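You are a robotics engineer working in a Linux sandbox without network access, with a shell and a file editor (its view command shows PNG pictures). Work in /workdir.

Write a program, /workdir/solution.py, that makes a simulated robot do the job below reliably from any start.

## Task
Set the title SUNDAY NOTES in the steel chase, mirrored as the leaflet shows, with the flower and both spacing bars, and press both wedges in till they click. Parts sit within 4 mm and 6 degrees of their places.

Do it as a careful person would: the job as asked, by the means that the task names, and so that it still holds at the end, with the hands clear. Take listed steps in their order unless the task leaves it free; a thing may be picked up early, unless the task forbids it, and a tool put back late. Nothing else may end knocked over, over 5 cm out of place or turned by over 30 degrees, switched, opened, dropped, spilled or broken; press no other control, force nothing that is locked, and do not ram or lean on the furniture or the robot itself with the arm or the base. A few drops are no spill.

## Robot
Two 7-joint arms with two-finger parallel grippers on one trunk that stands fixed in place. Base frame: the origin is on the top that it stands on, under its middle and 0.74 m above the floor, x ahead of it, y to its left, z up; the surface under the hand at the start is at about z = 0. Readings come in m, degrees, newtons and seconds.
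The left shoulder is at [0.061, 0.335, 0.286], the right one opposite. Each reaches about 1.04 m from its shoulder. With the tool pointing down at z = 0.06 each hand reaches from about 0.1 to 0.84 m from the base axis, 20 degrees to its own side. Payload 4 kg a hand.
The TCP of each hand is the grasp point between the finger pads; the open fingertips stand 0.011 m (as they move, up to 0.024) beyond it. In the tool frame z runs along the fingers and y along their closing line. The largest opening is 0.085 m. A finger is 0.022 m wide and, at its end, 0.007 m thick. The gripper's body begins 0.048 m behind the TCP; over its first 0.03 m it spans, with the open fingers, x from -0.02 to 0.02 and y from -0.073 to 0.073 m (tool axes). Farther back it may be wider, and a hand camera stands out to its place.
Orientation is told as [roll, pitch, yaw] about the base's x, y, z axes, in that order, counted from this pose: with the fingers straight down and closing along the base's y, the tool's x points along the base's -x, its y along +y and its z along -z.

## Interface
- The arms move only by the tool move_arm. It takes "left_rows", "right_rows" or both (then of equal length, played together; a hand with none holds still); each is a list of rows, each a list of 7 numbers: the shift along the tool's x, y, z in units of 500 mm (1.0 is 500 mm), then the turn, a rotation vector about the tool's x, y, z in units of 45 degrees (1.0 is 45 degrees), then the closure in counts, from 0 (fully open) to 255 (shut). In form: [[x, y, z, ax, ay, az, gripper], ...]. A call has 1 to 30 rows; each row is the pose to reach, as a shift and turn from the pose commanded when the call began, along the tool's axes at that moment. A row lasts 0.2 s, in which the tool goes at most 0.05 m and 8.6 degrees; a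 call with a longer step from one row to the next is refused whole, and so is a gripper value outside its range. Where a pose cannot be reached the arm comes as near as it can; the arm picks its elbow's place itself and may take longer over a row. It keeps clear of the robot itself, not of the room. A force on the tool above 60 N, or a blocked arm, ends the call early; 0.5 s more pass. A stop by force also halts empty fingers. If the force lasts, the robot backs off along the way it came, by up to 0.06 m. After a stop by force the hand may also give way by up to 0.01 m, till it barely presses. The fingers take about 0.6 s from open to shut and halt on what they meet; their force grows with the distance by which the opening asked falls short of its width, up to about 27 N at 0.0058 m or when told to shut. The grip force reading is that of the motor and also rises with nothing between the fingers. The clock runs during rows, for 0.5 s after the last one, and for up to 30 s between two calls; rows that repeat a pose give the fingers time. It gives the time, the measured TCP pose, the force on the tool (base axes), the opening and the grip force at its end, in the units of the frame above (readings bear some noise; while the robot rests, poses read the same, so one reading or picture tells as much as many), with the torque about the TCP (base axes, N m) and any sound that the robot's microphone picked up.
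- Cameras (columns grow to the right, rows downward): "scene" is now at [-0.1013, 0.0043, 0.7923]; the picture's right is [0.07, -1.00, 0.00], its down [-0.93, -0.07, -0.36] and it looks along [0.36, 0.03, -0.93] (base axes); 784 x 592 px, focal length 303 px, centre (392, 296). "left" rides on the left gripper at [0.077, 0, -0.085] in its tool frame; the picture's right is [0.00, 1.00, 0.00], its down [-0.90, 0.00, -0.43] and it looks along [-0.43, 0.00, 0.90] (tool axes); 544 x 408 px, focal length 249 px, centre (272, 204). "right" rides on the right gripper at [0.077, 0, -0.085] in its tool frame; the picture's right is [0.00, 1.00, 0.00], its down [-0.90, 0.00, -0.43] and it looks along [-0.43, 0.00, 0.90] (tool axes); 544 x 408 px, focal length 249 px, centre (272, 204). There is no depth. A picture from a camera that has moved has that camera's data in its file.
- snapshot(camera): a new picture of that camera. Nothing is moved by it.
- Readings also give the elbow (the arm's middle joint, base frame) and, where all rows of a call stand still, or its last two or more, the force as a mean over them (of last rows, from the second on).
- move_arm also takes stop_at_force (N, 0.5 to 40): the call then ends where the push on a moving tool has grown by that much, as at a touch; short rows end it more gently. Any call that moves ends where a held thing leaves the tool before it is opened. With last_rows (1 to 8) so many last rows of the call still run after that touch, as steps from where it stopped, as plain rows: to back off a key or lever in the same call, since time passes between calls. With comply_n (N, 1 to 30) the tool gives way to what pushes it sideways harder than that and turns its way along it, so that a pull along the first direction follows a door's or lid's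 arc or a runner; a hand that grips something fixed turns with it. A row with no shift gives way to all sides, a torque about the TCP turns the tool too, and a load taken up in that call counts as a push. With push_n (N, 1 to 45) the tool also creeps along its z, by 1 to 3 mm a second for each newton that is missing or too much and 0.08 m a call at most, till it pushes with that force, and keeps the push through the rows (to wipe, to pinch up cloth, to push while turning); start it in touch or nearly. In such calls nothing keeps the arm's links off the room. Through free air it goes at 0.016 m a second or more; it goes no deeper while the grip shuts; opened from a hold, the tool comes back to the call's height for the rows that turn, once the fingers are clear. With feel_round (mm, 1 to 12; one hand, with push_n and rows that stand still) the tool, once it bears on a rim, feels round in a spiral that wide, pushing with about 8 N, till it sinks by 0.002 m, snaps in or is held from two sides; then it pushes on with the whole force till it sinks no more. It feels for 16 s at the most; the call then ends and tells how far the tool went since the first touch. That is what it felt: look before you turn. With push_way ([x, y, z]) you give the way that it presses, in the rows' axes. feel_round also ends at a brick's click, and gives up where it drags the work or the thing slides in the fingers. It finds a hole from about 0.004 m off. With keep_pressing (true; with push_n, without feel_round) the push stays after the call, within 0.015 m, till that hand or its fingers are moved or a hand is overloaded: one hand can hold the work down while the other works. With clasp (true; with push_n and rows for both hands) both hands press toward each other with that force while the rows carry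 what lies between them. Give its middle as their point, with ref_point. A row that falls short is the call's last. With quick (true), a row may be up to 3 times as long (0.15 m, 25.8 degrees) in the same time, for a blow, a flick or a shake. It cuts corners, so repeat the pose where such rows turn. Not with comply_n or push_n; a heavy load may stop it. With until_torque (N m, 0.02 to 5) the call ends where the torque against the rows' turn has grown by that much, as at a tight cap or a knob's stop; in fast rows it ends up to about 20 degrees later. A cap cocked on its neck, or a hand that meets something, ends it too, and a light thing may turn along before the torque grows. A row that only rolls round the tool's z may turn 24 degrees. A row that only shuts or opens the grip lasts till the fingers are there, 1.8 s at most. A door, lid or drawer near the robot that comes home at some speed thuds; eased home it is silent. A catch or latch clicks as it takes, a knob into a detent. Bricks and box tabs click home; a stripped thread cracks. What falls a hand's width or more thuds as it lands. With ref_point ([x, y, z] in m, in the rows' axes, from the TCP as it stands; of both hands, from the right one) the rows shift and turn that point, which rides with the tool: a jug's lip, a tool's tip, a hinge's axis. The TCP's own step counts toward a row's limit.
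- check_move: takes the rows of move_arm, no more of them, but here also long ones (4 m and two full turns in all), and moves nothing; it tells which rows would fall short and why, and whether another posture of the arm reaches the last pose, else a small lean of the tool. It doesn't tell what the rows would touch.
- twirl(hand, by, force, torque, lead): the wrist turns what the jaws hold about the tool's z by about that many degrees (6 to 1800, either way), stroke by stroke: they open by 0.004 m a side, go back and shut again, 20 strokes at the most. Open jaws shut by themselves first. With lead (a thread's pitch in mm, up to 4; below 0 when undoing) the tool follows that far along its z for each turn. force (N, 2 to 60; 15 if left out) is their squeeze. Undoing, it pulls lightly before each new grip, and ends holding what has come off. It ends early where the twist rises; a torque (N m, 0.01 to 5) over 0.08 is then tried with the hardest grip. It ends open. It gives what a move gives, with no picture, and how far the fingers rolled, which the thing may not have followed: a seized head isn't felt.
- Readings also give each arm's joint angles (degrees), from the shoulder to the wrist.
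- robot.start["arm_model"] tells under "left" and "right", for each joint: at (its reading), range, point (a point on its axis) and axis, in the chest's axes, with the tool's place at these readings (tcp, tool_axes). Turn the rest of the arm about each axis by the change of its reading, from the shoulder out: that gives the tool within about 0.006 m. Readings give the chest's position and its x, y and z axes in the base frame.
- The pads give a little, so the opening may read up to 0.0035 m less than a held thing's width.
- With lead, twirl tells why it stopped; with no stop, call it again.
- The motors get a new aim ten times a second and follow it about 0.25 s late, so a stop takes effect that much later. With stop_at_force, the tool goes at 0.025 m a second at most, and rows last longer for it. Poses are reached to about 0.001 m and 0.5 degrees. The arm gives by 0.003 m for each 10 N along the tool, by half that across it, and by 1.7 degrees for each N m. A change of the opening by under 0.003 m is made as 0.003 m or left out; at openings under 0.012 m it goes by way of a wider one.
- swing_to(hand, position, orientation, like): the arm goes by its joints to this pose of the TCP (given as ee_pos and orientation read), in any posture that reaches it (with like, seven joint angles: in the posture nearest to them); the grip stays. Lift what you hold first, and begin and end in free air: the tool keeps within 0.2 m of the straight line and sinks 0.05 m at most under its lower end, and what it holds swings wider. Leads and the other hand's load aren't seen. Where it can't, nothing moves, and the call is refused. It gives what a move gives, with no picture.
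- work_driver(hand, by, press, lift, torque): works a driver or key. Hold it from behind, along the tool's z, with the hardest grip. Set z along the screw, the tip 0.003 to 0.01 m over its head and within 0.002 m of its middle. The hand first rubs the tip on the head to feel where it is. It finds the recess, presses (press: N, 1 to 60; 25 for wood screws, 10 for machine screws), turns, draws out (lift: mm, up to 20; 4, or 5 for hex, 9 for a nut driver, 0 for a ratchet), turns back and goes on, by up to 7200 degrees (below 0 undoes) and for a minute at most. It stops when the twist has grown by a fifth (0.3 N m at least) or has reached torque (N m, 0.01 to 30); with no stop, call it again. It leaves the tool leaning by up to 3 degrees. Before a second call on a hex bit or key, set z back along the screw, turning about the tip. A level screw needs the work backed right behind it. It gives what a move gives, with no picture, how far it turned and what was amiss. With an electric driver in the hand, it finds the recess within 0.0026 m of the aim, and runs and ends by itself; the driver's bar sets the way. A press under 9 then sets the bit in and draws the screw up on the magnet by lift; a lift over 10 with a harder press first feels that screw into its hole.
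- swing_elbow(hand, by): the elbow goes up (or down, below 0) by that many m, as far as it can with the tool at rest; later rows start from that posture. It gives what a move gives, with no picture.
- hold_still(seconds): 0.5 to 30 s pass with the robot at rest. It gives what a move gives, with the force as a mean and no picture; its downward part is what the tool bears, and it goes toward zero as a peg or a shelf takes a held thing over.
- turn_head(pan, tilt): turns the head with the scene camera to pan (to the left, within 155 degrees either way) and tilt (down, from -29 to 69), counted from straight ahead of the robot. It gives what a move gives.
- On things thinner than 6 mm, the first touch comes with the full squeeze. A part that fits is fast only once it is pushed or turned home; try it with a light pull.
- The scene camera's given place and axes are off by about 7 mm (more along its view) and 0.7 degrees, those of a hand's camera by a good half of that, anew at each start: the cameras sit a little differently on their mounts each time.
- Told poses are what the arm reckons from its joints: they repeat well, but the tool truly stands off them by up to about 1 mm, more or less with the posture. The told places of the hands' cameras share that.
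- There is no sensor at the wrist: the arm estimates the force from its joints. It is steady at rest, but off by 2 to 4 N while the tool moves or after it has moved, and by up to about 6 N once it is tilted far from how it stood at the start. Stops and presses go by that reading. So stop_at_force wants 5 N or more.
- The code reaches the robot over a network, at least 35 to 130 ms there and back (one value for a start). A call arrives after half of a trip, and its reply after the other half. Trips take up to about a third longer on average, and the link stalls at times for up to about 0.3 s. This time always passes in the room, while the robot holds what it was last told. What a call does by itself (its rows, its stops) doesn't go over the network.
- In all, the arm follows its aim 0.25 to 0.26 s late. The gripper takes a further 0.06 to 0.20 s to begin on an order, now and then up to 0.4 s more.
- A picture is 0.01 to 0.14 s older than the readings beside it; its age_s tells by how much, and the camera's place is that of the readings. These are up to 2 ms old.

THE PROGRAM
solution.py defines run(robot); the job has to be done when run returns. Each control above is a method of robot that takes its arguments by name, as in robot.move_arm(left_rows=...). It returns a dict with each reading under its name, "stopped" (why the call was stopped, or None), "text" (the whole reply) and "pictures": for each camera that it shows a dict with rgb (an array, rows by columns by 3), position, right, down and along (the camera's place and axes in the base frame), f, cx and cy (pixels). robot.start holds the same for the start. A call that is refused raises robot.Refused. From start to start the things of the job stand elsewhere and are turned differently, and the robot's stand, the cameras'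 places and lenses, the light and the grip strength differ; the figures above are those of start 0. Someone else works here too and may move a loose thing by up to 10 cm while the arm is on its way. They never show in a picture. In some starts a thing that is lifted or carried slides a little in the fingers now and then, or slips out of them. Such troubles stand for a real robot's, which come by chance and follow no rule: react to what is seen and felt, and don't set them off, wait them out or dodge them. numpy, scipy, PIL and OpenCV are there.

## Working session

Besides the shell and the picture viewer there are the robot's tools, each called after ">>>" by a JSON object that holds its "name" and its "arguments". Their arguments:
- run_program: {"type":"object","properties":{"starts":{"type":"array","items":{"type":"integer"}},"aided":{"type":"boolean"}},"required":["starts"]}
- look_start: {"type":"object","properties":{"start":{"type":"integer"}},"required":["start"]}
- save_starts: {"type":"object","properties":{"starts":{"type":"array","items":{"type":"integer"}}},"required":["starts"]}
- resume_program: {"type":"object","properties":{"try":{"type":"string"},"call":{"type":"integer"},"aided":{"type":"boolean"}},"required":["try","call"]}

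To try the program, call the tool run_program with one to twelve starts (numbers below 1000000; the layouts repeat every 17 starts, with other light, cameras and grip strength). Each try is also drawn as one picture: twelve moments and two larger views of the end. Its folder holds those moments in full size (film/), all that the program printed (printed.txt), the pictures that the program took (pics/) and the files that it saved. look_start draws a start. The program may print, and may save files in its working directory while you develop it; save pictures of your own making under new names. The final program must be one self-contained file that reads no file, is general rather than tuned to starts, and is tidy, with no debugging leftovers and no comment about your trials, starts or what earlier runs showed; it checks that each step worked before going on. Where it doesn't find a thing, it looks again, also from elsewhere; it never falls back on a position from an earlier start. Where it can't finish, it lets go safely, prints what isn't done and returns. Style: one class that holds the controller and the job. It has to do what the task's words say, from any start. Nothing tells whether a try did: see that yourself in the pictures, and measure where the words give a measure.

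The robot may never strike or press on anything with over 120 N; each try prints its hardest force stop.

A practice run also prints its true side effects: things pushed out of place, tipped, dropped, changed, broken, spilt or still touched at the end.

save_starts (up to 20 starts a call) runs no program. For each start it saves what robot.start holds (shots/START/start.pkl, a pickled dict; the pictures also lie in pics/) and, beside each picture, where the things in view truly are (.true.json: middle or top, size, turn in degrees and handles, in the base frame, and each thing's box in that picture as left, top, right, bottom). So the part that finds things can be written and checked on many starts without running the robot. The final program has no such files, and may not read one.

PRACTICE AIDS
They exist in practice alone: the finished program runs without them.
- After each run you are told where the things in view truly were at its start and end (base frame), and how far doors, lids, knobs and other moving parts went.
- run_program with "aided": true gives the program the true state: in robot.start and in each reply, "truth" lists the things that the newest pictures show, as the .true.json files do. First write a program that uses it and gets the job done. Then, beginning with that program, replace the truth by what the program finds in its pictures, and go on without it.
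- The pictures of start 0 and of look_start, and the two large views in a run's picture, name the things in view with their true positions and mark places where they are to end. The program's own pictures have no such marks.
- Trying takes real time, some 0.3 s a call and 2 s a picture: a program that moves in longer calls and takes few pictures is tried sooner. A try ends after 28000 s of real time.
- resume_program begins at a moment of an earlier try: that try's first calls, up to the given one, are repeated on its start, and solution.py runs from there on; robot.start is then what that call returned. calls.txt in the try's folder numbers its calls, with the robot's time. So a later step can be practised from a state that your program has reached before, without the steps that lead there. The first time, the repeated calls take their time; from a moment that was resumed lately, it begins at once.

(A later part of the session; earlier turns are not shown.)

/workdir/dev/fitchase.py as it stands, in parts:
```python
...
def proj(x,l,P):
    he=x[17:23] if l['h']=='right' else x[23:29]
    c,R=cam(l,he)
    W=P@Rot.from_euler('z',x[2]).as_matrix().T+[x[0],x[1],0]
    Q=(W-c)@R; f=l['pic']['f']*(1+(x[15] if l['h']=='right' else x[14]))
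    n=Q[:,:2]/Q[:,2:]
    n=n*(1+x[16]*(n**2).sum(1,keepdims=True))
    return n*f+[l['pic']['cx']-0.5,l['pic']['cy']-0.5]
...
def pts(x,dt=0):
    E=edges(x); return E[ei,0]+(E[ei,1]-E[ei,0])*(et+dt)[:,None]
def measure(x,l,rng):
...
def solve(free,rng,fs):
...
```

View /workdir/dev/m1.png

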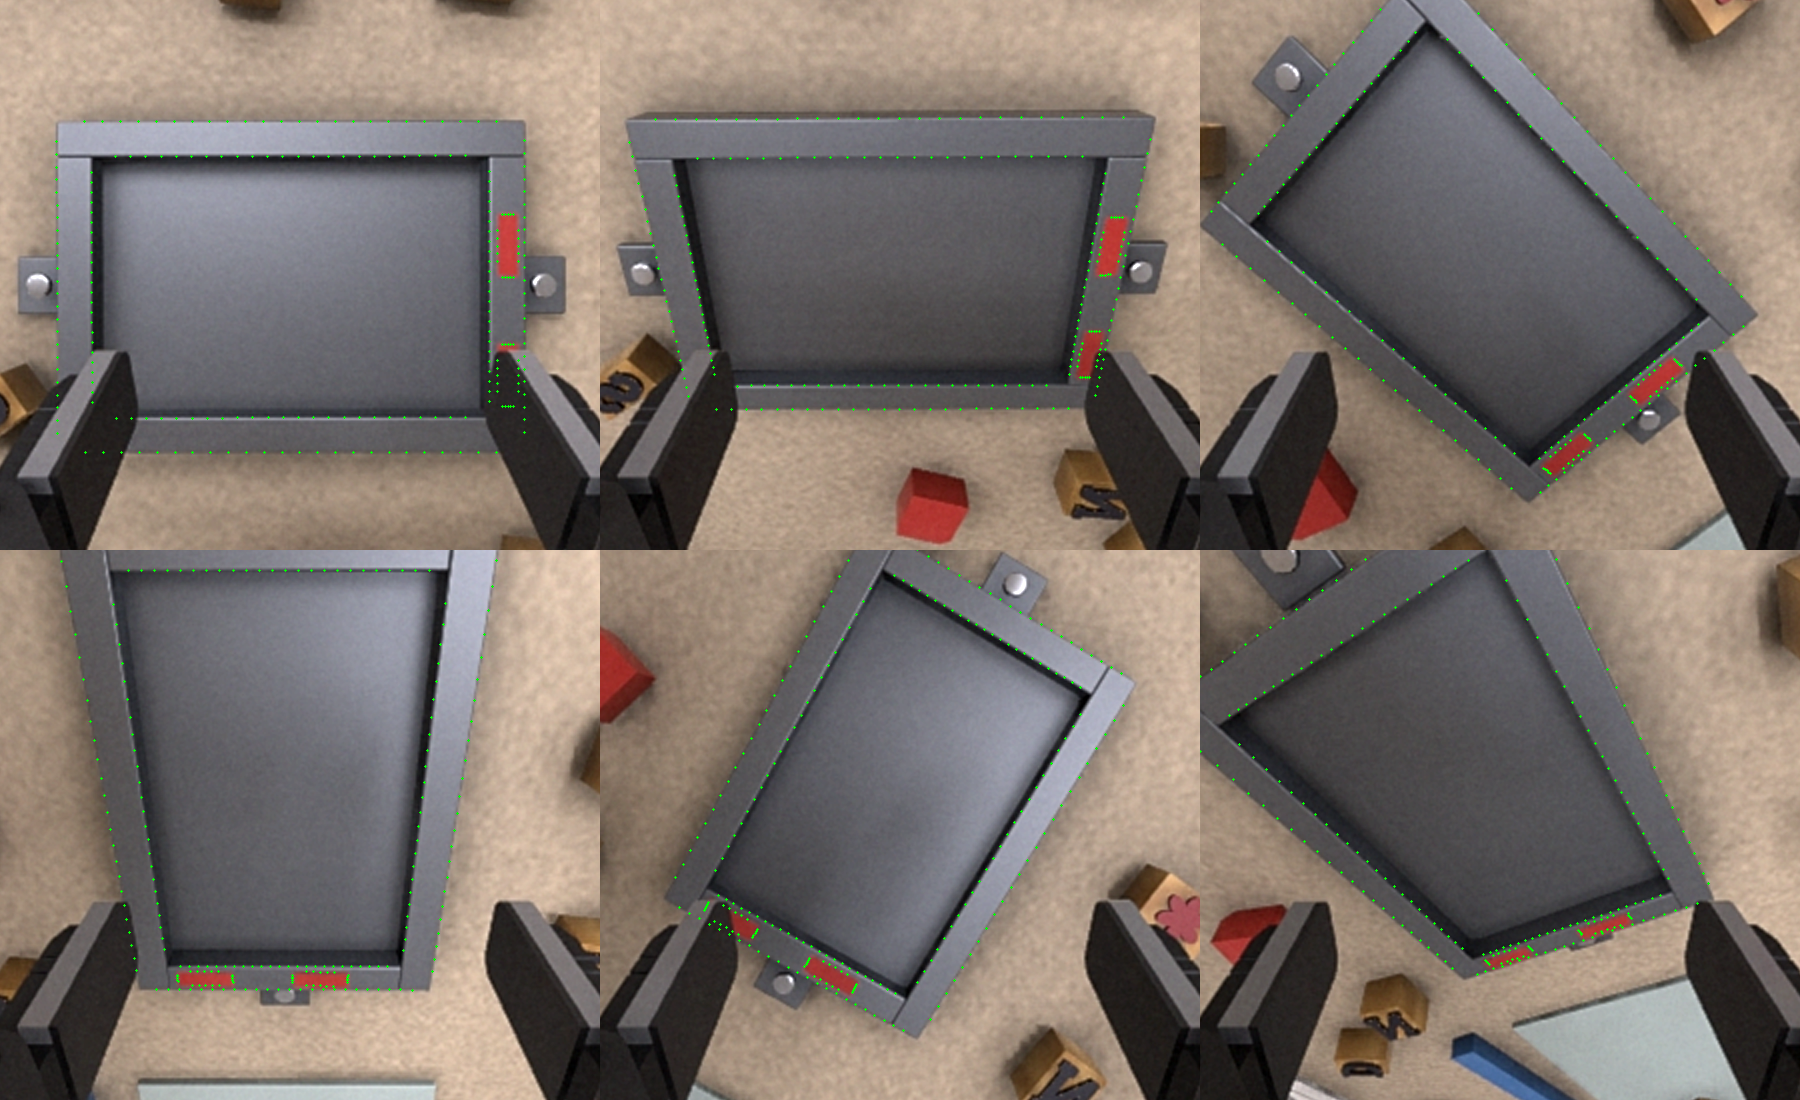

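```bash
cd /workdir; python3 - <<'E' | sed 's/np.float64//g'
src=open('dev/fitchase.py').read().split("he=list(range(17,29))")[0]
exec(src)
xf=pickle.load(open('dev/chasefit.pkl','rb'))
VV=V
for h,he in (('right',list(range(17,23))),('left',list(range(23,29)))):
    V=[l for l in VV if l['h']==h]
    x=xf.copy(); x[17:]=0
    for rng in (14,14,10,8,6,5,4,3,2,2): solve([0,1,2]+he,rng,rng/4)
    print(h,np.round(x[:3],5),np.round(x[he],4))
    for rng in (2,2): solve(list(range(14))+he,rng,0.5)
    print(dict(zip(names,np.round(x[:14],5))),np.round(x[he],4))
    for l in V:
        m=measure(x,l,3); r=((proj(x,l,pts(x))-m[0])*m[1]).sum(1)
        print(l['h'],' '.join('%5.2f'%np.median(r[(ei==e)&m[2]]) if ((ei==e)&m[2]).sum()>2 else '  -  ' for e in range(16)), l['pic']['age_s'])
for l in VV[::3]:
    p=l['pic']; R=np.array([p['right'],p['down'],p['along']]).T; t,Rt=l['pose']
    print(np.round(Rt.T@(p['position']-t),5), np.round((Rt.T@R).T.ravel(),4))
E
cat > dev/kin0.py <<'E'
import pickle, numpy as np
from scipy.spatial.transform import Rotation as Rot
for s in (0,4,5,7,14,10):
    d=pickle.load(open(f'shots/{s}/start.pkl','rb'))
    print(s,d['left_elbow'],d['right_elbow'],d['left_joint angles'],d['right_joint angles'])
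d=pickle.load(open(f'shots/10/start.pkl','rb'))
def fk(m,q):
    R=np.eye(3); t=np.zeros(3); P=[];A=[]
    for p,a,q0,qi in zip(m['point'],m['axis'],m['at'],q):
        p=np.array(p);a=np.array(a)/np.linalg.norm(a)
        P.append(R@p+t);A.append(R@a)
        Rj=Rot.from_rotvec(a*(qi-q0),degrees=True).as_matrix()
        t=t+R@(p-Rj@p); R=R@Rj
    return R@np.array(m['tcp'])+t, R@np.array(m['tool_axes']).T, np.array(P),np.array(A)
for h in ('left','right'):
    p,R,P,A=fk(d['arm_model'][h],np.zeros(7))
    print(h,np.round(p,4),np.round(R,3),np.round(P,4),np.round(A,3),sep='\n')
E
python3 dev/kin0.py
```

```text
14 0.3240559076433839 2282
14 0.294888582558657 2258
10 0.27818420906550734 2254
8 0.2714934437364276 2254
6 0.2643103970505742 2254
5 0.2619766256877547 2251
4 0.2593108631846474 2250
3 0.256229162556988 2247
2 0.25224996457292437 2245
2 0.25164637435655085 2245
right [ 3.04800e-01  7.90000e-04 -1.56767e+00] [-0.0035 -0.0018 -0.0007 -0.0036 -0.0054 -0.0012]
2 0.2536653519797671 2245
2 0.2536548954378398 2245
{'x': (0.30475), 'y': (0.00084), 'yaw': (-1.56822), 'a': (0.07712), 'b': (0.05078), 'ao': (0.09053), 'bo': (0.0642), 'H': (0.01631), 'mx0': (-0.08825), 'mx1': (-0.08013), 'm1a': (0.02253), 'm1b': (0.04675), 'm2a': (-0.02789), 'm2b': (-0.00374)} [-0.0034 -0.0014  0.     -0.0024 -0.0058 -0.0006]
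right -0.08 -0.22  0.01  0.08  0.31  0.15 -0.08  0.20   -     -     -     -   -0.30  0.07  0.48  0.41 0.043
right -0.52  0.18  0.63  0.03 -0.05  0.03 -0.21 -0.24   -     -     -     -    0.26  0.13 -0.44 -0.30 0.051
right -0.09 -0.11  0.05  0.17  0.29 -0.23 -0.50  2.00  0.06  0.10 -0.16 -0.19   -    0.19 -0.21 -0.35 0.026
right -0.33 -1.18  0.27  0.47 -0.09 -0.22 -0.14  0.60 -0.54  0.07  0.29 -0.06 -0.17  0.08  0.71 -0.75 0.035
right -0.13 -0.17  0.10  0.19  0.29  0.14 -0.38 -0.33 -0.23   -     -     -   -0.12  0.20  0.30 -0.14 0.033
right  0.35  0.54 -0.34 -0.25  0.26  0.32 -0.81  0.28  0.67  0.79 -1.05  3.50  0.68  0.92 -0.92 -0.95 0.055
right  0.11  0.02  0.65  0.20 -0.53 -0.21 -0.38 -0.13  0.03   -     -     -    0.21  0.11 -0.77 -0.23 0.031
right -0.09  0.15  0.32 -0.15  0.22 -0.08 -0.28  1.50  0.12 -0.01 -0.25 -0.11 -0.16  0.11 -0.01 -0.23 0.039
right -0.47  0.25  0.20 -0.55  0.25  0.24 -0.18  0.75 -0.18 -0.01  0.19 -0.19 -0.04 -0.40  0.07  0.39 0.048
right -0.15 -0.11  0.24  0.29  0.27  0.01 -0.28  2.60 -0.18 -0.28  0.22  0.25 -0.16 -0.14  0.32  0.28 0.033
right -0.27  0.31  0.58 -0.27  0.21  0.01  0.03  0.20  0.21 -0.41 -0.15  0.42  0.34 -0.43 -0.33  0.40 0.031
14 0.32141359705688277 1214
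14 0.32660188260171924 1283
10 0.3002826317448998 1281
8 0.28745192620413806 1276
6 0.27962895160756474 1274
5 0.2781679114403494 1269
4 0.2694861496733404 1264
3 0.2671298920123868 1260
2 0.2623194388771106 1258
2 0.26299885753262514 1257
left [ 3.03770e-01 -1.21000e-03 -1.55118e+00] [ 0.0033  0.0056 -0.0049 -0.003   0.0015 -0.0216]
2 0.23145794306709144 1257
2 0.22879677287926736 1259
{'x': (0.30389), 'y': (-0.00133), 'yaw': (-1.55005), 'a': (0.07965), 'b': (0.05235), 'ao': (0.09347), 'bo': (0.06627), 'H': (0.01516), 'mx0': (-0.09112), 'mx1': (-0.08271), 'm1a': (0.02326), 'm1b': (0.04841), 'm2a': (-0.02869), 'm2b': (-0.00384)} [ 0.0034  0.0046 -0.0093 -0.0066  0.0014 -0.0222]
left -0.09 -0.06  0.21  0.04  0.09 -0.01 -0.06 -0.30 -0.11   -     -     -    0.09  0.16  0.06  0.06 0.033
left -0.27 -0.14  0.48  0.48 -0.02 -0.22 -0.08  2.23 -0.15 -0.11 -0.04 -0.03  1.12  0.05 -0.14 -0.12 0.041
left -0.00 -0.04 -0.00 -0.09  0.30  0.61 -0.49  0.31  0.38  0.79 -0.26 -0.80 -0.42  0.53  0.19 -0.50 0.05
left  0.01  0.75  0.90  0.00  0.00  0.28  0.26  0.27 -0.45 -0.11  1.46  0.24 -0.06  0.28 -0.03 -0.25 0.049
left -0.00  0.09  0.16  0.01  0.30 -0.31 -0.44  2.93  0.15 -0.15 -0.16  0.01  0.39  0.00  0.01 -0.07 0.028
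left -0.43 -0.23 -0.04 -0.29  0.00 -0.63 -0.49  1.06  0.29 -0.42  0.37  0.03 -0.19 -0.08  0.01  0.57 0.036
[ 0.07731  0.00055 -0.08495] [ 9.000e-04  1.000e+00 -5.000e-04 -9.033e-01  6.000e-04 -4.290e-01
 -4.290e-01  8.000e-04  9.033e-01]
[ 0.07635  0.00062 -0.08497] [-4.000e-04  1.000e+00 -9.000e-04 -9.025e-01 -7.000e-04 -4.308e-01
 -4.308e-01  7.000e-04  9.024e-01]
[ 0.07691  0.00045 -0.08504] [-4.000e-04  1.000e+00 -5.000e-04 -9.034e-01 -5.000e-04 -4.289e-01
 -4.289e-01  3.000e-04  9.034e-01]
[ 0.07727 -0.00043 -0.08447] [ 6.0000e-04  1.0001e+00  2.0000e-03 -9.0250e-01  1.4000e-03 -4.3060e-01
 -4.3070e-01 -1.6000e-03  9.0250e-01]
[ 0.07806 -0.00091 -0.08523] [-7.000e-04  1.000e+00 -8.000e-04 -9.028e-01 -9.000e-04 -4.300e-01
 -4.299e-01  5.000e-04  9.028e-01]
[ 0.07624 -0.00077 -0.08606] [-5.000e-04  1.000e+00 -9.000e-04 -9.030e-01 -8.000e-04 -4.294e-01
 -4.293e-01  6.000e-04  9.031e-01]
0 [0.2139, 0.3169, 0.6769] [0.231, -0.478, 0.6408] [7.0, 22.0, -30.7, 87.8, 11.6, 73.3, 140.8] [-38.2, 33.3, -78.7, 84.7, 32.6, 88.3, 140.5]
4 [0.211, 0.461, 0.6571] [0.2099, -0.3291, 0.679] [-38.2, 29.0, -70.4, 89.0, 27.5, 81.4, 145.9] [3.0, 21.4, -36.6, 83.4, 12.8, 79.3, 139.9]
5 [0.2589, 0.3931, 0.6511] [0.205, -0.341, 0.6811] [-15.5, 30.5, -50.5, 83.7, 23.7, 76.9, 143.6] [-1.6, 20.8, -36.9, 94.0, 13.3, 69.6, 141.8]
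7 [0.183, 0.3829, 0.685] [0.2251, -0.3361, 0.6732] [-19.9, 19.2, -53.9, 97.1, 16.3, 72.0, 142.4] [0.1, 23.6, -38.4, 93.0, 15.5, 68.9, 138.2]
14 [0.1903, 0.4719, 0.6599] [0.1901, -0.3399, 0.686] [-44.4, 28.0, -76.3, 86.9, 27.2, 86.3, 147.9] [-1.3, 18.5, -38.1, 82.8, 11.4, 82.5, 143.2]
10 [0.2208, 0.4389, 0.6589] [0.2221, -0.3261, 0.6741] [-31.6, 28.3, -63.1, 87.9, 25.3, 79.5, 146.5] [3.7, 23.1, -36.0, 87.9, 14.0, 73.5, 138.5]
left
[0.06   0.3287 1.0447]
[[-1.  0.  0.]
 [-0. -1.  0.]
 [ 0.  0.  1.]]
[[ 0.06    0.33   -0.1283]
 [ 0.06    0.3354  0.    ]
 [ 0.06    0.3417  0.2104]
 [ 0.06    0.3352  0.4208]
 [ 0.06    0.3289  0.6292]
 [ 0.06    0.3288  0.7352]
 [ 0.06    0.3286  0.9027]]
[[ 0.  0. -1.]
 [-0.  1.  0.]
 [ 0.  0.  1.]
 [-0.  1.  0.]
 [ 0. -0.  1.]
 [-0.  1.  0.]
 [ 0.  0.  1.]]
right
[ 0.0602 -0.3285  1.0446]
[[-1.  0. -0.]
 [-0. -1.  0.]
 [-0.  0.  1.]]
[[ 0.06   -0.33   -0.1283]
 [ 0.06   -0.3354  0.    ]
 [ 0.06   -0.3417  0.2104]
 [ 0.06   -0.3353  0.4208]
 [ 0.06   -0.329   0.6292]
 [ 0.0601 -0.3288  0.7351]
 [ 0.0601 -0.3286  0.9025]]
[[ 0.  0.  1.]
 [ 0.  1.  0.]
 [-0.  0. -1.]
 [ 0.  1. -0.]
 [ 0. -0. -1.]
 [ 0.  1. -0.]
 [ 0. -0. -1.]]
```

```bash
cd /workdir; python3 - <<'E' | sed 's/np.float64//g'
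import re
src=open('dev/fitchase.py').read().split("he=list(range(17,29))")[0]
exec(src)
lines=[l for l in open('runs/004_start10/printed.txt') if ' right [' in l or ' left [' in l]
errs=[np.array(l.split('[')[1].split(']')[0].split(),float) for l in lines]
LL=[l for l in L if 'q' in l]
prev=None
for l,e in list(zip(LL,errs))[:22]:
    p=l['pic']; R=np.array([p['right'],p['down'],p['along']]).T; t,Rt=l['pose']
    tc=p['position']-Rt@np.array([0.077,0,-0.085])
    print('read-target',np.round(e*1e3,1),'read-cam',np.round((t-tc)*1e3,1),'cam-target',np.round((tc-t+e)*1e3,1))
xf=pickle.load(open('dev/chasefit.pkl','rb'))
VV=V
for mode in ('cam','tcp'):
  if mode=='tcp':
    for l in VV:
        t,Rt=l['pose']; l['pic']['position']=t+Rt@np.array([0.077,0,-0.085])
  for h,he in (('right',list(range(17,23))),('left',list(range(23,29)))):
    V=[l for l in VV if l['h']==h]
    x=xf.copy(); x[17:]=0; x[3:14]=[0.0771,0.05075,0.0907,0.0644,0.016,-0.0883,-0.0801,0.0225,0.0467,-0.0279,-0.0037]
    import io,contextlib
    with contextlib.redirect_stdout(io.StringIO()):
        for rng in (14,14,10,8,6,5,4,3,2): solve([0,1,2]+he,rng,rng/4)
    solve([0,1,2]+he,2,0.5)
    print(mode,h,np.round(x[:3],5),np.round(x[he],4))
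    solve([0,1,2,14 if h=='left' else 15]+he,2,0.5)
    print(mode,h,np.round(x[:3],5),np.round(x[he],4),x[14:17])
    solve([0,1,2,7,16,14 if h=='left' else 15]+he,2,0.5)
    print(mode,h,np.round(x[:3],5),np.round(x[he],4),x[14:17],x[7])
E
```

```text
read-target [-1.2  0.5 -0.8] read-cam [ 0.3 -0.6 -0.1] cam-target [-1.5  1.1 -0.7]
read-target [ 0.6  0.8 -0. ] read-cam [-0.1 -0.5 -0.1] cam-target [0.7 1.3 0.1]
read-target [ 0.  -0.8  0.6] read-cam [-0.  -0.6 -0.2] cam-target [ 0.  -0.2  0.8]
read-target [-0.6  0.7 -0.4] read-cam [ 0.6 -0.7  0. ] cam-target [-1.2  1.4 -0.4]
read-target [ 0.6 -0.5 -0.1] read-cam [ 0.4 -0.7  0. ] cam-target [ 0.2  0.2 -0.1]
read-target [-1.1 -0.1  0.7] read-cam [-0.2 -1.3 -0.3] cam-target [-0.9  1.2  1. ]
read-target [0.8 0.2 0.1] read-cam [-0.1 -0.5 -0.1] cam-target [0.9 0.7 0.2]
read-target [ 0.3 -0.   0.1] read-cam [ 0.5 -0.6 -0.1] cam-target [-0.2  0.6  0.2]
read-target [-0.2  0.4  0.2] read-cam [ 0.5 -0.5  0.1] cam-target [-0.7  0.9  0.1]
read-target [-0.4 -1.  -0.6] read-cam [ 0.2 -0.6  0.4] cam-target [-0.6 -0.4 -1. ]
read-target [-0.1  0.9 -0.5] read-cam [-0.  -0.3 -0.1] cam-target [-0.1  1.2 -0.4]
read-target [-0.3 -0.1 -0.2] read-cam [ 0.1 -0.9  0.2] cam-target [-0.4  0.8 -0.4]
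read-target [-0.   0.4 -0.5] read-cam [ 0.2 -0.5  0.3] cam-target [-0.2  0.9 -0.8]
read-target [-0.1  0.1  0.5] read-cam [-0.3 -0.8 -0.1] cam-target [0.2 0.9 0.6]
read-target [ 0.  -0.4 -0. ] read-cam [ 0.5 -0.9  0. ] cam-target [-0.5  0.5 -0. ]
read-target [-0.2  0.3  0.6] read-cam [ 0.2 -1.   0.1] cam-target [-0.4  1.3  0.5]
read-target [ 0.   0.5 -0.6] read-cam [ 0.4 -0.7  0.1] cam-target [-0.4  1.2 -0.7]
read-target [ 0.1 -0.2  0.7] read-cam [ 0.2 -0.7  0.1] cam-target [-0.1  0.5  0.6]
read-target [-0.1  0.5 -0.2] read-cam [ 0.2 -0.8  0.2] cam-target [-0.3  1.3 -0.4]
read-target [-0.6 -0.2 -0.7] read-cam [ 0.  -0.6  0.1] cam-target [-0.6  0.4 -0.8]
read-target [0.8 0.2 0.4] read-cam [ 0.4 -0.7  0.1] cam-target [0.4 0.9 0.3]
read-target [-0.2  0.  -0.8] read-cam [ 0.2 -0.5 -0.1] cam-target [-0.4  0.5 -0.7]
2 0.2725911782184544 2246
cam right [ 3.04760e-01  8.60000e-04 -1.56866e+00] [-0.0034 -0.0018  0.0001 -0.0036 -0.0055 -0.0001]
2 0.2745056424849659 2246
cam right [ 3.04760e-01  8.60000e-04 -1.56858e+00] [-0.0034 -0.0018 -0.0003 -0.0038 -0.0055 -0.0002] [0.         0.00240108 0.        ]
2 0.2636188183417636 2246
cam right [ 3.04760e-01  8.60000e-04 -1.56915e+00] [-0.0034 -0.0013  0.0002 -0.0019 -0.0057  0.0002] [ 0.         -0.00234482 -0.00102617] 0.016403521022145203
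2 0.28730853590340194 1257
cam left [ 3.03760e-01 -1.18000e-03 -1.55171e+00] [ 0.0035  0.0057 -0.004  -0.0026  0.0003 -0.0213]
2 0.28718179011757644 1257
cam left [ 3.03770e-01 -1.18000e-03 -1.55157e+00] [ 0.0035  0.0057 -0.0043 -0.0027  0.0003 -0.0214] [0.00145692 0.         0.        ]
2 0.28033431304556544 1257
cam left [ 3.03750e-01 -1.17000e-03 -1.54973e+00] [ 0.0034  0.0041 -0.0059 -0.0087  0.0007 -0.0232] [ 0.01621417  0.         -0.0029873 ] 0.014921983092764532
2 0.2464234245566687 2246
tcp right [ 3.05090e-01  2.20000e-04 -1.56615e+00] [-0.0035 -0.0011  0.0002 -0.0013 -0.0052 -0.0028]
2 0.2479486687818786 2246
tcp right [ 3.05090e-01  2.30000e-04 -1.56612e+00] [-0.0035 -0.0011  0.0013 -0.0012 -0.0052 -0.0028] [ 0.         -0.00573419  0.        ]
2 0.24681822559861305 2245
tcp right [ 3.05090e-01  2.20000e-04 -1.56619e+00] [-0.0035 -0.0016  0.0014 -0.0028 -0.0054 -0.0027] [ 0.         -0.00321468 -0.00801136] 0.015699902957956053
2 0.36592465091132764 1259
tcp left [ 3.03760e-01  9.00000e-05 -1.54636e+00] [ 0.0035  0.0058 -0.0046 -0.0024  0.0006 -0.0269]
2 0.3575192028408716 1259
tcp left [ 3.0376e-01  9.0000e-05 -1.5462e+00] [ 0.0035  0.0059 -0.004  -0.0019  0.0007 -0.027 ] [-0.00293187  0.          0.        ]
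2 0.29153469778314545 1257
tcp left [ 3.03680e-01  8.00000e-05 -1.54938e+00] [ 0.0036  0.0034 -0.0065 -0.0105  0.0001 -0.0236] [ 0.02207359  0.         -0.00225458] 0.013821281772215806
```

```bash
cd /workdir; python3 - <<'E'
import pickle, numpy as np, cv2
L=pickle.load(open('runs/004_start10/log.pkl','rb'))
l=[l for l in L if l['tag']=='fingers0'][0]
im=l['pic']['rgb'][230:,:,::-1]
im=(255*(np.clip(im/150.,0,1))**0.6).astype(np.uint8)
im=cv2.resize(im,None,fx=3.5,fy=3.5,interpolation=cv2.INTER_CUBIC)
for u in range(0,544,20):
    cv2.line(im,(int((u+.5)*3.5),0),(int((u+.5)*3.5),8),(0,255,255),1); cv2.putText(im,str(u),(int(u*3.5)-10,20),0,0.35,(0,255,255))
for v in range(240,408,20):
    cv2.line(im,(0,int((v-230+.5)*3.5)),(8,int((v-230+.5)*3.5)),(0,255,255),1); cv2.putText(im,str(v),(10,int((v-230)*3.5)+4),0,0.35,(0,255,255))
l=[l for l in L if l['tag']=='fingers150'][0]
im2=l['pic']['rgb'][230:,:,::-1]
im2=(255*(np.clip(im2/150.,0,1))**0.6).astype(np.uint8)
im2=cv2.resize(im2,None,fx=3.5,fy=3.5,interpolation=cv2.INTER_CUBIC)
cv2.imwrite('dev/m1.png',np.vstack([im,im2]))
E
```

```text
(no output)
```

View /workdir/dev/m1.png

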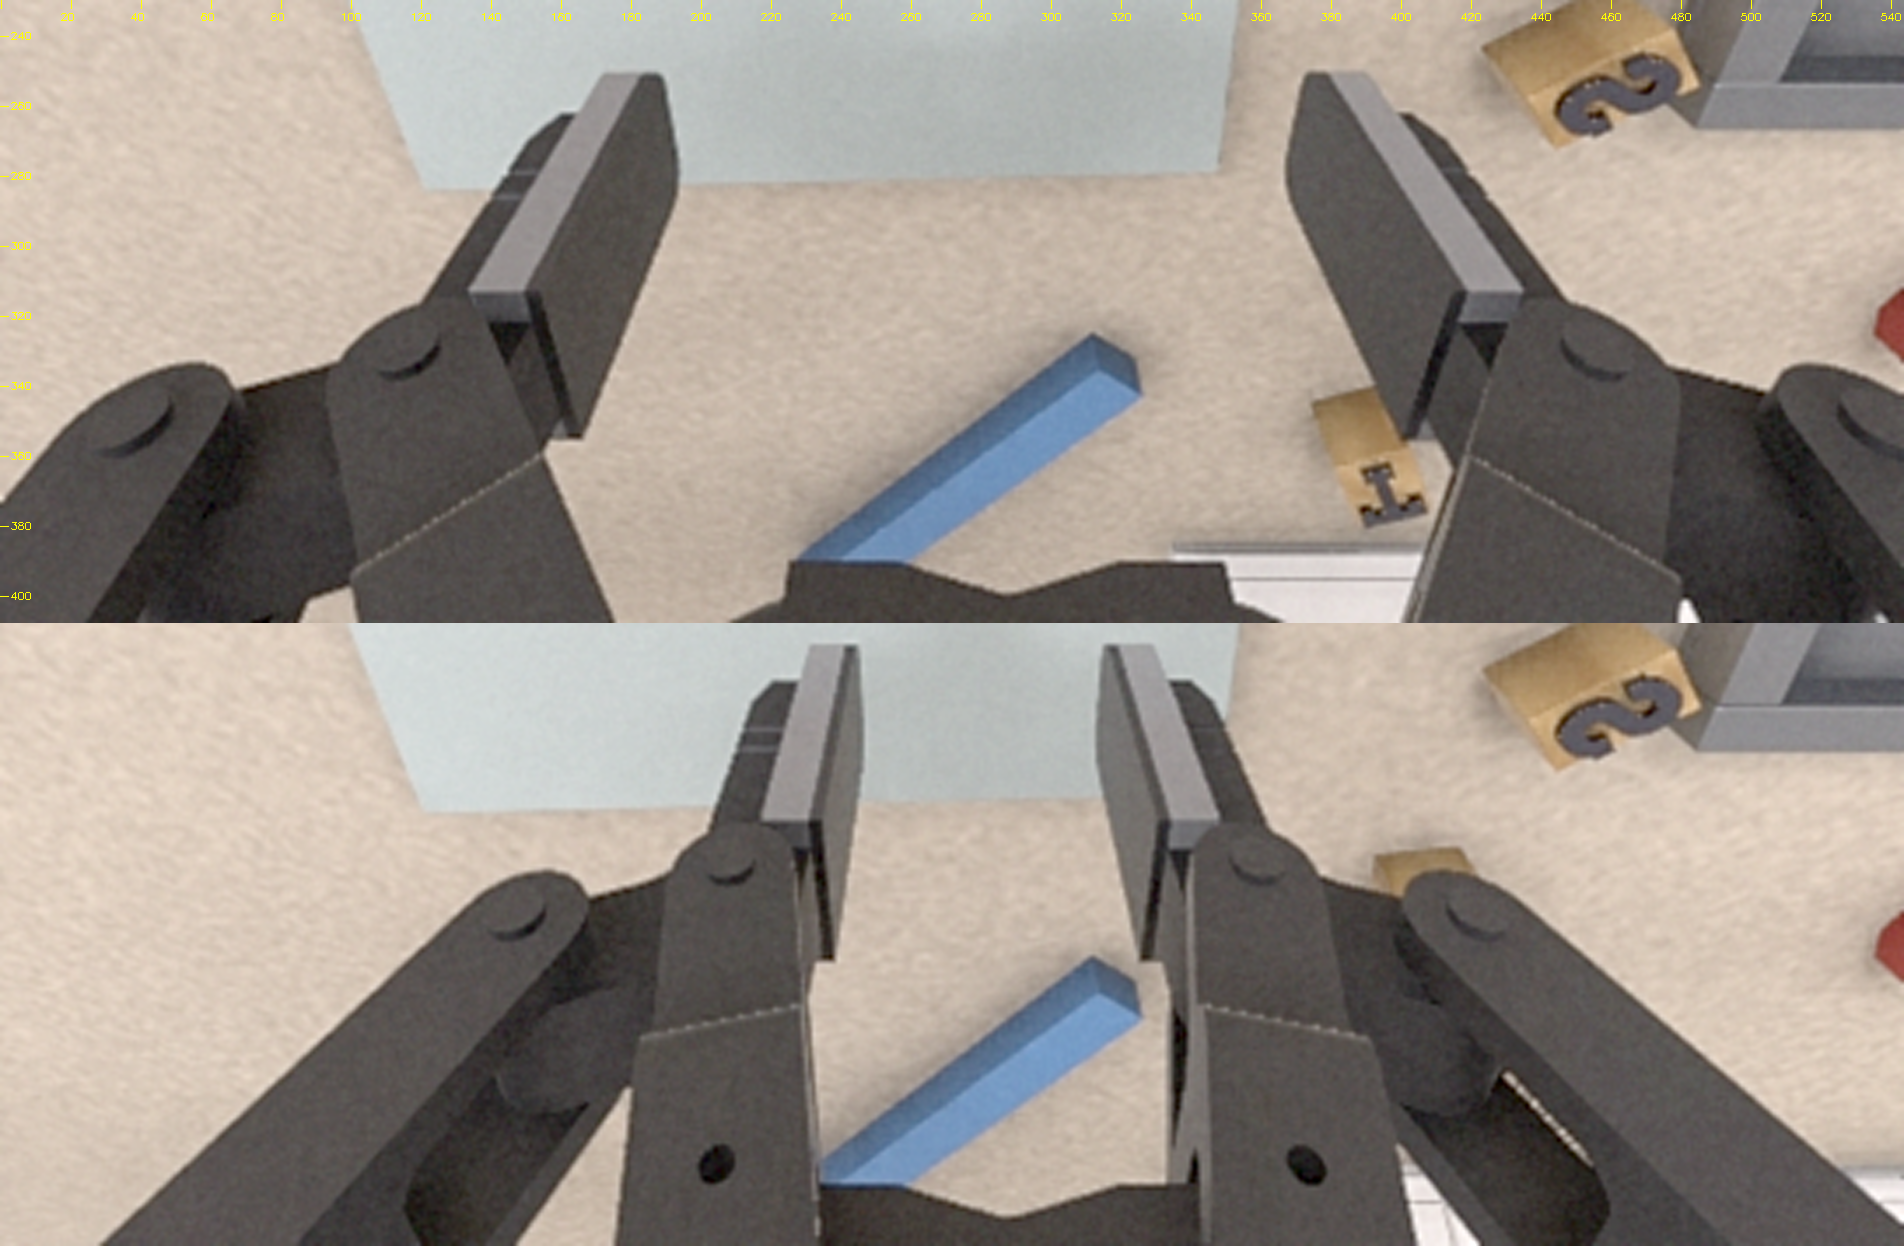

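>>> {"name": "save_starts", "arguments": {"starts": [17,18,19,20,21,22,23,24,25,26,27,28,29,30,31,32,33,34,35,36]}}

```text
shots/17: start.pkl, pics/000_scene.true.json, pics/000_right.true.json, pics/000_left.true.json
shots/18: start.pkl, pics/000_scene.true.json, pics/000_right.true.json, pics/000_left.true.json
shots/19: start.pkl, pics/000_scene.true.json, pics/000_right.true.json, pics/000_left.true.json
shots/20: start.pkl, pics/000_scene.true.json, pics/000_right.true.json, pics/000_left.true.json
shots/21: start.pkl, pics/000_scene.true.json, pics/000_right.true.json, pics/000_left.true.json
shots/22: start.pkl, pics/000_scene.true.json, pics/000_right.true.json, pics/000_left.true.json
shots/23: start.pkl, pics/000_scene.true.json, pics/000_right.true.json, pics/000_left.true.json
shots/24: start.pkl, pics/000_scene.true.json, pics/000_right.true.json, pics/000_left.true.json
shots/25: start.pkl, pics/000_scene.true.json, pics/000_right.true.json, pics/000_left.true.json
shots/26: start.pkl, pics/000_scene.true.json, pics/000_right.true.json, pics/000_left.true.json
shots/27: start.pkl, pics/000_scene.true.json, pics/000_right.true.json, pics/000_left.true.json
shots/28: start.pkl, pics/000_scene.true.json, pics/000_right.true.json, pics/000_left.true.json
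shots/29: start.pkl, pics/000_scene.true.json, pics/000_right.true.json, pics/000_left.true.json
shots/30: start.pkl, pics/000_scene.true.json, pics/000_right.true.json, pics/000_left.true.json
shots/31: start.pkl, pics/000_scene.true.json, pics/000_right.true.json, pics/000_left.true.json
shots/32: start.pkl, pics/000_scene.true.json, pics/000_right.true.json, pics/000_left.true.json
shots/33: start.pkl, pics/000_scene.true.json, pics/000_right.true.json, pics/000_left.true.json
shots/34: start.pkl, pics/000_scene.true.json, pics/000_right.true.json, pics/000_left.true.json
shots/35: start.pkl, pics/000_scene.true.json, pics/000_right.true.json, pics/000_left.true.json
shots/36: start.pkl, pics/000_scene.true.json, pics/000_right.true.json, pics/000_left.true.json
```

>>> {"name": "save_starts", "arguments": {"starts": [37,38,39,40,41,42,43,44,45,46,47,48,49,50,51,52,53,54,55,56]}}

```text
shots/37: start.pkl, pics/000_scene.true.json, pics/000_right.true.json, pics/000_left.true.json
shots/38: start.pkl, pics/000_scene.true.json, pics/000_right.true.json, pics/000_left.true.json
shots/39: start.pkl, pics/000_scene.true.json, pics/000_right.true.json, pics/000_left.true.json
shots/40: start.pkl, pics/000_scene.true.json, pics/000_right.true.json, pics/000_left.true.json
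shots/41: start.pkl, pics/000_scene.true.json, pics/000_right.true.json, pics/000_left.true.json
shots/42: start.pkl, pics/000_scene.true.json, pics/000_right.true.json, pics/000_left.true.json
shots/43: start.pkl, pics/000_scene.true.json, pics/000_right.true.json, pics/000_left.true.json
shots/44: start.pkl, pics/000_scene.true.json, pics/000_right.true.json, pics/000_left.true.json
shots/45: start.pkl, pics/000_scene.true.json, pics/000_right.true.json, pics/000_left.true.json
shots/46: start.pkl, pics/000_scene.true.json, pics/000_right.true.json, pics/000_left.true.json
shots/47: start.pkl, pics/000_scene.true.json, pics/000_right.true.json, pics/000_left.true.json
shots/48: start.pkl, pics/000_scene.true.json, pics/000_right.true.json, pics/000_left.true.json
shots/49: start.pkl, pics/000_scene.true.json, pics/000_right.true.json, pics/000_left.true.json
shots/50: start.pkl, pics/000_scene.true.json, pics/000_right.true.json, pics/000_left.true.json
shots/51: start.pkl, pics/000_scene.true.json, pics/000_right.true.json, pics/000_left.true.json
shots/52: start.pkl, pics/000_scene.true.json, pics/000_right.true.json, pics/000_left.true.json
shots/53: start.pkl, pics/000_scene.true.json, pics/000_right.true.json, pics/000_left.true.json
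shots/54: start.pkl, pics/000_scene.true.json, pics/000_right.true.json, pics/000_left.true.json
shots/55: start.pkl, pics/000_scene.true.json, pics/000_right.true.json, pics/000_left.true.json
shots/56: start.pkl, pics/000_scene.true.json, pics/000_right.true.json, pics/000_left.true.json
```

```bash
cd /workdir; cat > dev/fitgrip.py <<'E'
import pickle, numpy as np, cv2
from scipy.spatial.transform import Rotation as Rot
from scipy.optimize import least_squares
from scipy.ndimage import map_coordinates
import scipy.sparse as sp
np.set_printoptions(suppress=True,linewidth=170)
C0=np.array([0.077,0,-0.085]); RC=np.array([[0,1,0],[-0.9028,0,-0.4301],[-0.4301,0,0.9028]]).T
RC/=np.linalg.norm(RC,axis=0)
F=249.1; CC=np.array([271.5,203.5])
def proj(P,he):
    Q=(P-(C0+RC@he[:3]))@(RC@Rot.from_rotvec(he[3:6]).as_matrix())
    return Q[...,:2]/Q[...,2:]*F*(1+(he[6] if len(he)>6 else 0))+CC
he10=np.array([-0.0034,-0.0018,0,-0.0036,-0.0055,0])
def bp(u,v,ax,val):
    R=RC@Rot.from_rotvec(he10[3:]).as_matrix(); c=C0+RC@he10[:3]
    r=R@np.array([(u-CC[0])/F,(v-CC[1])/F,1]); return c+r*(val-c[ax])/r[ax]
# segments: going from a to b, the dark gripper is on the right-hand side in the picture (u right, v down)
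S=[(bp(375,250.2,0,.011),bp(388,250.2,0,.011)),
   (bp(367.2,277,1,.0425),bp(371.6,255,1,.0425)),
   (bp(392,337,1,.0425),bp(369,288,1,.0425)),
   (bp(425,284,0,.007),bp(443,310,0,.007)),
   (bp(322,390.3,0,.018),bp(347,390.3,0,.018)),
   (bp(291,398.8,0,.018),bp(315,391.5,0,.018)),
   (bp(402,403,0,.0),bp(412.5,372,0,.0)),
   (bp(482,335,0,.007),bp(502,341,0,.007)),
   ]
S=np.array(S)
l=(bp(19,349,0,.013),bp(2,370,0,.013)); S=np.concatenate([S,[np.array(l)*[1,-1,1]]])
print(np.round(S.reshape(-1,6)*1000,1))
NS=len(S); T=np.linspace(0.05,0.95,10)
def full(S): return np.concatenate([S,S[:,::-1]*[1,-1,1]])
def pts(S,dt=0):
    E=full(S); return (E[:,None,0]+(E[:,None,1]-E[:,None,0])*(T+dt)[None,:,None]).reshape(-1,3)
def geo(S,he):
    p=proj(pts(S),he); t=proj(pts(S,0.02),he)-p; t/=np.linalg.norm(t,axis=1,keepdims=True)
    return p,t,np.c_[t[:,1],-t[:,0]]
def samp(im,q): return map_coordinates(im,[q[...,1],q[...,0]],order=1,mode='nearest')
def coarse(g):
    gb=cv2.GaussianBlur(np.log(g+8),(0,0),1.5)
    _,_,n=geo(S,np.zeros(6)); Q=(pts(S)-C0)@RC
    a=np.arange(-0.012,0.0121,0.0012); G=np.stack(np.meshgrid(a,a,a),-1).reshape(-1,3)
    D=Q[None]-G[:,None]; p=D[...,:2]/D[...,2:]*F+CC
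    sc=np.clip(samp(gb,p+3*n)-samp(gb,p-3*n),-0.5,0.7).mean(1)
    return np.r_[G[sc.argmax()],0,0,0]
def measure(g,S,he,rng):
    p,t,n=geo(S,he); s=np.arange(-rng-1,rng+1.01,0.25)
    prof=sum(samp(g,p[:,None]+n[:,None]*s[None,:,None]+t[:,None]*o) for o in (-1,0,1))/3
    d=prof[:,4:]-prof[:,:-4]; s=s[2:-2]
    dd=d/(prof[:,:-4]+10)
    k=dd.argmax(1); i=np.arange(len(k))
    for _ in range(6):
        k=np.clip(k,1,len(s)-2); k=k+np.where(d[i,k+1]>d[i,k],1,np.where(d[i,k-1]>d[i,k],-1,0))
    k=np.clip(k,1,len(s)-2)
    den=d[i,k-1]-2*d[i,k]+d[i,k+1]; off=s[k]+0.25*np.clip(0.5*(d[i,k-1]-d[i,k+1])/np.minimum(den,-1e-6),-1,1)
    ok=(d[i,k]>5)&(p[:,0]>3)&(p[:,0]<540)&(p[:,1]<404)
    return p+n*off[:,None],n,ok
if __name__=='__main__':
    G=[];tag=[]
    for s in range(57):
        d=pickle.load(open(f'shots/{s}/start.pkl','rb'))
        for h in ('left','right'):
            G.append(cv2.GaussianBlur(d['pictures'][h]['rgb'].astype(np.float32).mean(2),(0,0),0.6)); tag.append((s,h))
    HE=np.array([coarse(g) for g in G])
    sig=np.array([.003]*3+[.005]*3)
    S0=S.copy()
    for it,rng in enumerate((7,6,5,4,3,3,2,2,2)):
        M=[measure(g,S,he,rng) for g,he in zip(G,HE)]
        # Gauss-Newton over all
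        for inner in range(4):
            rows=[];rhs=[]
            N=len(G); A=np.zeros((NS*6+6*N,)*2); b=np.zeros(NS*6+6*N); allr=[]
            PS=[pts(S+np.eye(NS*6)[j].reshape(S.shape)*1e-6) for j in range(NS*6)]
            for k,(he,m) in enumerate(zip(HE,M)):
                f=lambda P,he:((proj(P,he)-m[0])*m[1]).sum(-1)[...,m[2]]
                P=pts(S); r=f(P,he)
                J=np.c_[((f(np.array(PS),he)-r)/1e-6).T,np.array([(f(P,he+np.eye(6)[j]*1e-6)-r)/1e-6 for j in range(6)]).T]
                c=max(0.25,rng/6 if it<6 else 0); w=1/(1+(r/c)**2)/0.3**2
                idx=np.r_[np.arange(NS*6),NS*6+6*k+np.arange(6)]
                A[np.ix_(idx,idx)]+=J.T@(J*w[:,None]); b[idx]-=J.T@(w*r); allr.append(r)
            i=NS*6+np.arange(6*N); A[i,i]+=np.tile(1/sig**2,N); b[i]-=(HE/sig**2).ravel()
            for j in range(NS):
                dvec=S0[j,1]-S0[j,0]; dvec/=np.linalg.norm(dvec)
                for e in range(2):
                    i=j*6+e*3+np.arange(3); ray=S0[j,e]-C0; ray/=np.linalg.norm(ray)
                    tt=dvec-ray*(dvec@ray); tt/=np.linalg.norm(tt)
                    W=np.outer(tt,tt)/0.0001**2+np.eye(3)/0.01**2
                    if j in (1,2): W[1,1]+=1/0.00001**2
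                    A[np.ix_(i,i)]+=W; b[i]-=W@(S[j,e]-S0[j,e])
            dx=np.linalg.solve(A,b); S=S+dx[:NS*6].reshape(S.shape); HE=HE+dx[NS*6:].reshape(-1,6)
        print(rng,np.median(np.abs(np.concatenate(allr))),np.mean([len(r) for r in allr]))
    print(np.round(S.reshape(-1,6)*1000,2))
    print('mean',HE.mean(0)*1000,'std',HE.std(0)*1000,'max',abs(HE).max(0)*1000)
    for k in (20,21): print(tag[k],np.round(HE[k]*1000,1))
    print(np.round([np.median(abs(r)) for r in allr],2)); print([int((abs(r)<0.5).sum()) for r in allr])
    pickle.dump((S,HE,tag),open('dev/grip.pkl','wb'))
E
time python3 dev/fitgrip.py
```

```text
[[ 11.   42.6   7.9  11.   48.4   7.9]
 [ -6.2  42.5   9.7   6.8  42.5  10. ]
 [ -9.4  42.5 -19.8  -9.4  42.5   5.7]
 [  7.   56.8  -8.8   7.   56.2 -21.4]
 [ 18.    7.4 -52.7  18.   12.9 -52.7]
 [ 18.    0.5 -54.3  18.    5.8 -52.9]
 [  0.   31.8 -46.4   0.   38.8 -38.2]
 [  7.   62.6 -31.    7.   67.2 -33.1]
 [ 13.   73.3 -40.1  13.   72.5 -45.7]]
7 0.1724459938779975 152.2982456140351
6 0.16326723574347968 152.6140350877193
5 0.16254954087348827 153.06140350877192
4 0.15049745769159628 151.66666666666666
3 0.14272319154540122 152.32456140350877
3 0.13874218172291533 151.55263157894737
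2 0.1207476865521486 151.33333333333334
2 0.11499574904329982 150.8421052631579
2 0.11357111325811435 150.9561403508772
[[ 10.79  42.61   7.94  10.79  48.49   8.05]
 [ -6.43  42.5   10.     6.73  42.5   10.04]
 [-10.03  42.5  -19.43  -9.97  42.5    6.2 ]
 [  7.89  55.67 -10.02   7.98  55.69 -22.21]
 [ 11.29   8.19 -49.4   11.35  14.27 -49.43]
 [ 10.89   0.62 -51.12  10.91   6.58 -49.53]
 [ 14.13  26.   -53.46  13.63  31.92 -46.5 ]
 [  8.08  61.25 -32.36   8.07  65.98 -34.09]
 [ 12.05  74.48 -39.44  13.47  72.44 -45.9 ]]
mean [ 0.26900038 -0.01760884 -0.00164255  0.00422937  0.69195274 -0.05065255] std [2.39697804 2.57080099 4.5707181  4.43392262 6.2300438  4.83698642] max [ 6.24890855  7.36389149 11.44578107 11.07908121 27.07270876 19.19521981]
(10, 'left') [ 4.7  4.7 -4.2 -4.6 -7.1 -1.7]
(10, 'right') [-3.1 -1.6 -0.5 -1.7 -7.4  3.3]
[0.08 0.09 0.09 0.1  0.15 0.11 0.12 0.11 0.12 0.09 0.1  0.09 0.13 0.12 0.09 0.1  0.16 0.09 0.09 0.1  0.16 0.08 0.1  0.13 0.1  0.13 0.11 0.12 0.12 0.11 0.11 0.13 0.07
 0.14 0.14 0.11 0.12 0.1  0.11 0.08 0.18 0.1  0.07 0.1  0.09 0.12 0.1  0.12 0.09 0.07 0.12 0.13 0.13 0.09 0.09 0.07 0.1  0.13 0.07 0.14 0.1  0.15 0.15 0.1  0.14 0.11
 0.16 0.11 0.14 0.11 0.16 0.09 0.15 0.18 0.09 0.12 0.1  0.11 0.11 0.12 0.2  0.06 0.22 0.1  0.13 0.17 0.15 0.06 0.11 0.14 0.14 0.15 0.13 0.13 0.09 0.13 0.07 0.19 0.11
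 0.14 0.12 0.07 0.13 0.16 0.14 0.1  0.12 0.11 0.09 0.18 0.17 0.1  0.09 0.08]
[136, 99, 113, 173, 149, 132, 146, 161, 156, 149, 94, 158, 135, 97, 107, 96, 156, 148, 166, 123, 161, 154, 96, 149, 109, 147, 151, 168, 88, 149, 150, 167, 142, 156, 140, 145, 142, 172, 177, 171, 86, 138, 180, 96, 145, 145, 169, 149, 178, 123, 157, 103, 123, 165, 161, 139, 113, 103, 88, 133, 139, 121, 149, 166, 111, 160, 131, 174, 148, 152, 143, 128, 137, 106, 93, 157, 103, 154, 164, 133, 78, 128, 151, 93, 162, 134, 146, 154, 167, 158, 156, 144, 154, 156, 172, 179, 168, 117, 160, 145, 94, 94, 125, 148, 119, 148, 148, 168, 149, 134, 94, 173, 153, 88]
real	0m17.473s
user	0m16.401s
sys	0m1.174s
```

```bash
cd /workdir; python3 - <<'E' | sed 's/np.float64//g'
import re,io,contextlib
src=open('dev/fitchase.py').read().split("he=list(range(17,29))")[0]
exec(src)
np.set_printoptions(suppress=True,linewidth=170)
S,HE,tag=pickle.load(open('dev/grip.pkl','rb'))
xf=pickle.load(open('dev/chasefit.pkl','rb'))
VV=V
xf[3:14]=[0.0771,0.05075,0.0907,0.0644,0.016,-0.0883,-0.0801,0.0225,0.0467,-0.0279,-0.0037]
xf[17:23]=HE[21]; xf[23:29]=HE[20]
for l in VV:
    V=[l]; x=xf.copy()
    with contextlib.redirect_stdout(io.StringIO()):
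        for rng in (8,6,5,4,3,2): solve([0,1,2,7],rng,rng/4)
    m=measure(x,l,2); r=((proj(x,l,pts(x))-m[0])*m[1]).sum(1)
    print(l['h'],np.round(x[[0,1,7]]*1000,1),np.round(np.degrees(x[2]),2),np.round(np.median(abs(r[m[2]])),2),l['q'])
E
```

```text
right [304.4   0.7  16.6] -89.97 0.25 [18.4, 50.1, -37.7, 87.8, 9.7, 66.9, 125.7]
right [304.2   0.8  16.4] -90.14 0.18 [34.6, 32.5, -29.7, 110.1, 22.7, 43.2, 102.7]
right [304.6   0.4  16.7] -90.09 0.17 [27.5, 43.1, -42.0, 97.3, 27.9, 61.6, 145.2]
right [304.6   0.1  16.4] -90.03 0.24 [17.1, 45.2, -58.7, 109.9, 48.6, 54.2, 170.3]
right [305.    0.5  16.7] -90.04 0.2 [29.6, 72.6, -89.7, 95.2, 71.1, 108.0, 175.4]
right [304.8   0.5  16.7] -90.22 0.19 [3.9, 71.6, -95.9, 129.1, 86.5, 78.8, 104.7]
right [304.2   0.8  16.3] -90.3 0.16 [33.7, 57.8, -74.0, 123.6, 82.2, 82.5, 28.6]
right [304.4   1.2  16.5] -90.12 0.19 [1.3, 65.9, -86.7, 109.8, 63.2, 70.1, 27.9]
right [304.7   1.3  16.2] -90.11 0.22 [13.0, 56.4, -74.1, 108.4, 60.8, 67.1, -20.6]
right [304.8   1.1  16.4] -90.05 0.16 [3.3, 37.3, -69.8, 131.4, 76.9, 36.4, -68.2]
right [304.5   1.2  16.1] -90.3 0.26 [23.9, 58.3, -71.3, 102.1, 61.0, 77.7, 5.5]
left [303.2  -1.8  16.4] -90.05 0.21 [7.9, 59.0, -60.2, 89.0, 29.0, 71.8, 109.1]
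left [303.3  -2.1  16.1] -90.08 0.22 [12.2, 38.3, -48.1, 111.4, 26.3, 42.4, 62.1]
left [303.8  -1.7  15.8] -90.07 0.28 [35.2, 33.0, -26.9, 110.8, 21.9, 41.1, 14.9]
left [303.2  -0.7  15. ] -90.21 0.22 [57.4, 32.9, -28.7, 126.0, 67.4, 44.2, 39.9]
left [303.1  -1.   16. ] -90.17 0.2 [15.0, 55.9, -68.3, 98.6, 47.7, 73.1, 128.0]
left [303.4  -0.8  16.1] -90.09 0.28 [9.4, 58.1, -77.7, 111.1, 62.7, 69.0, 158.4]
```

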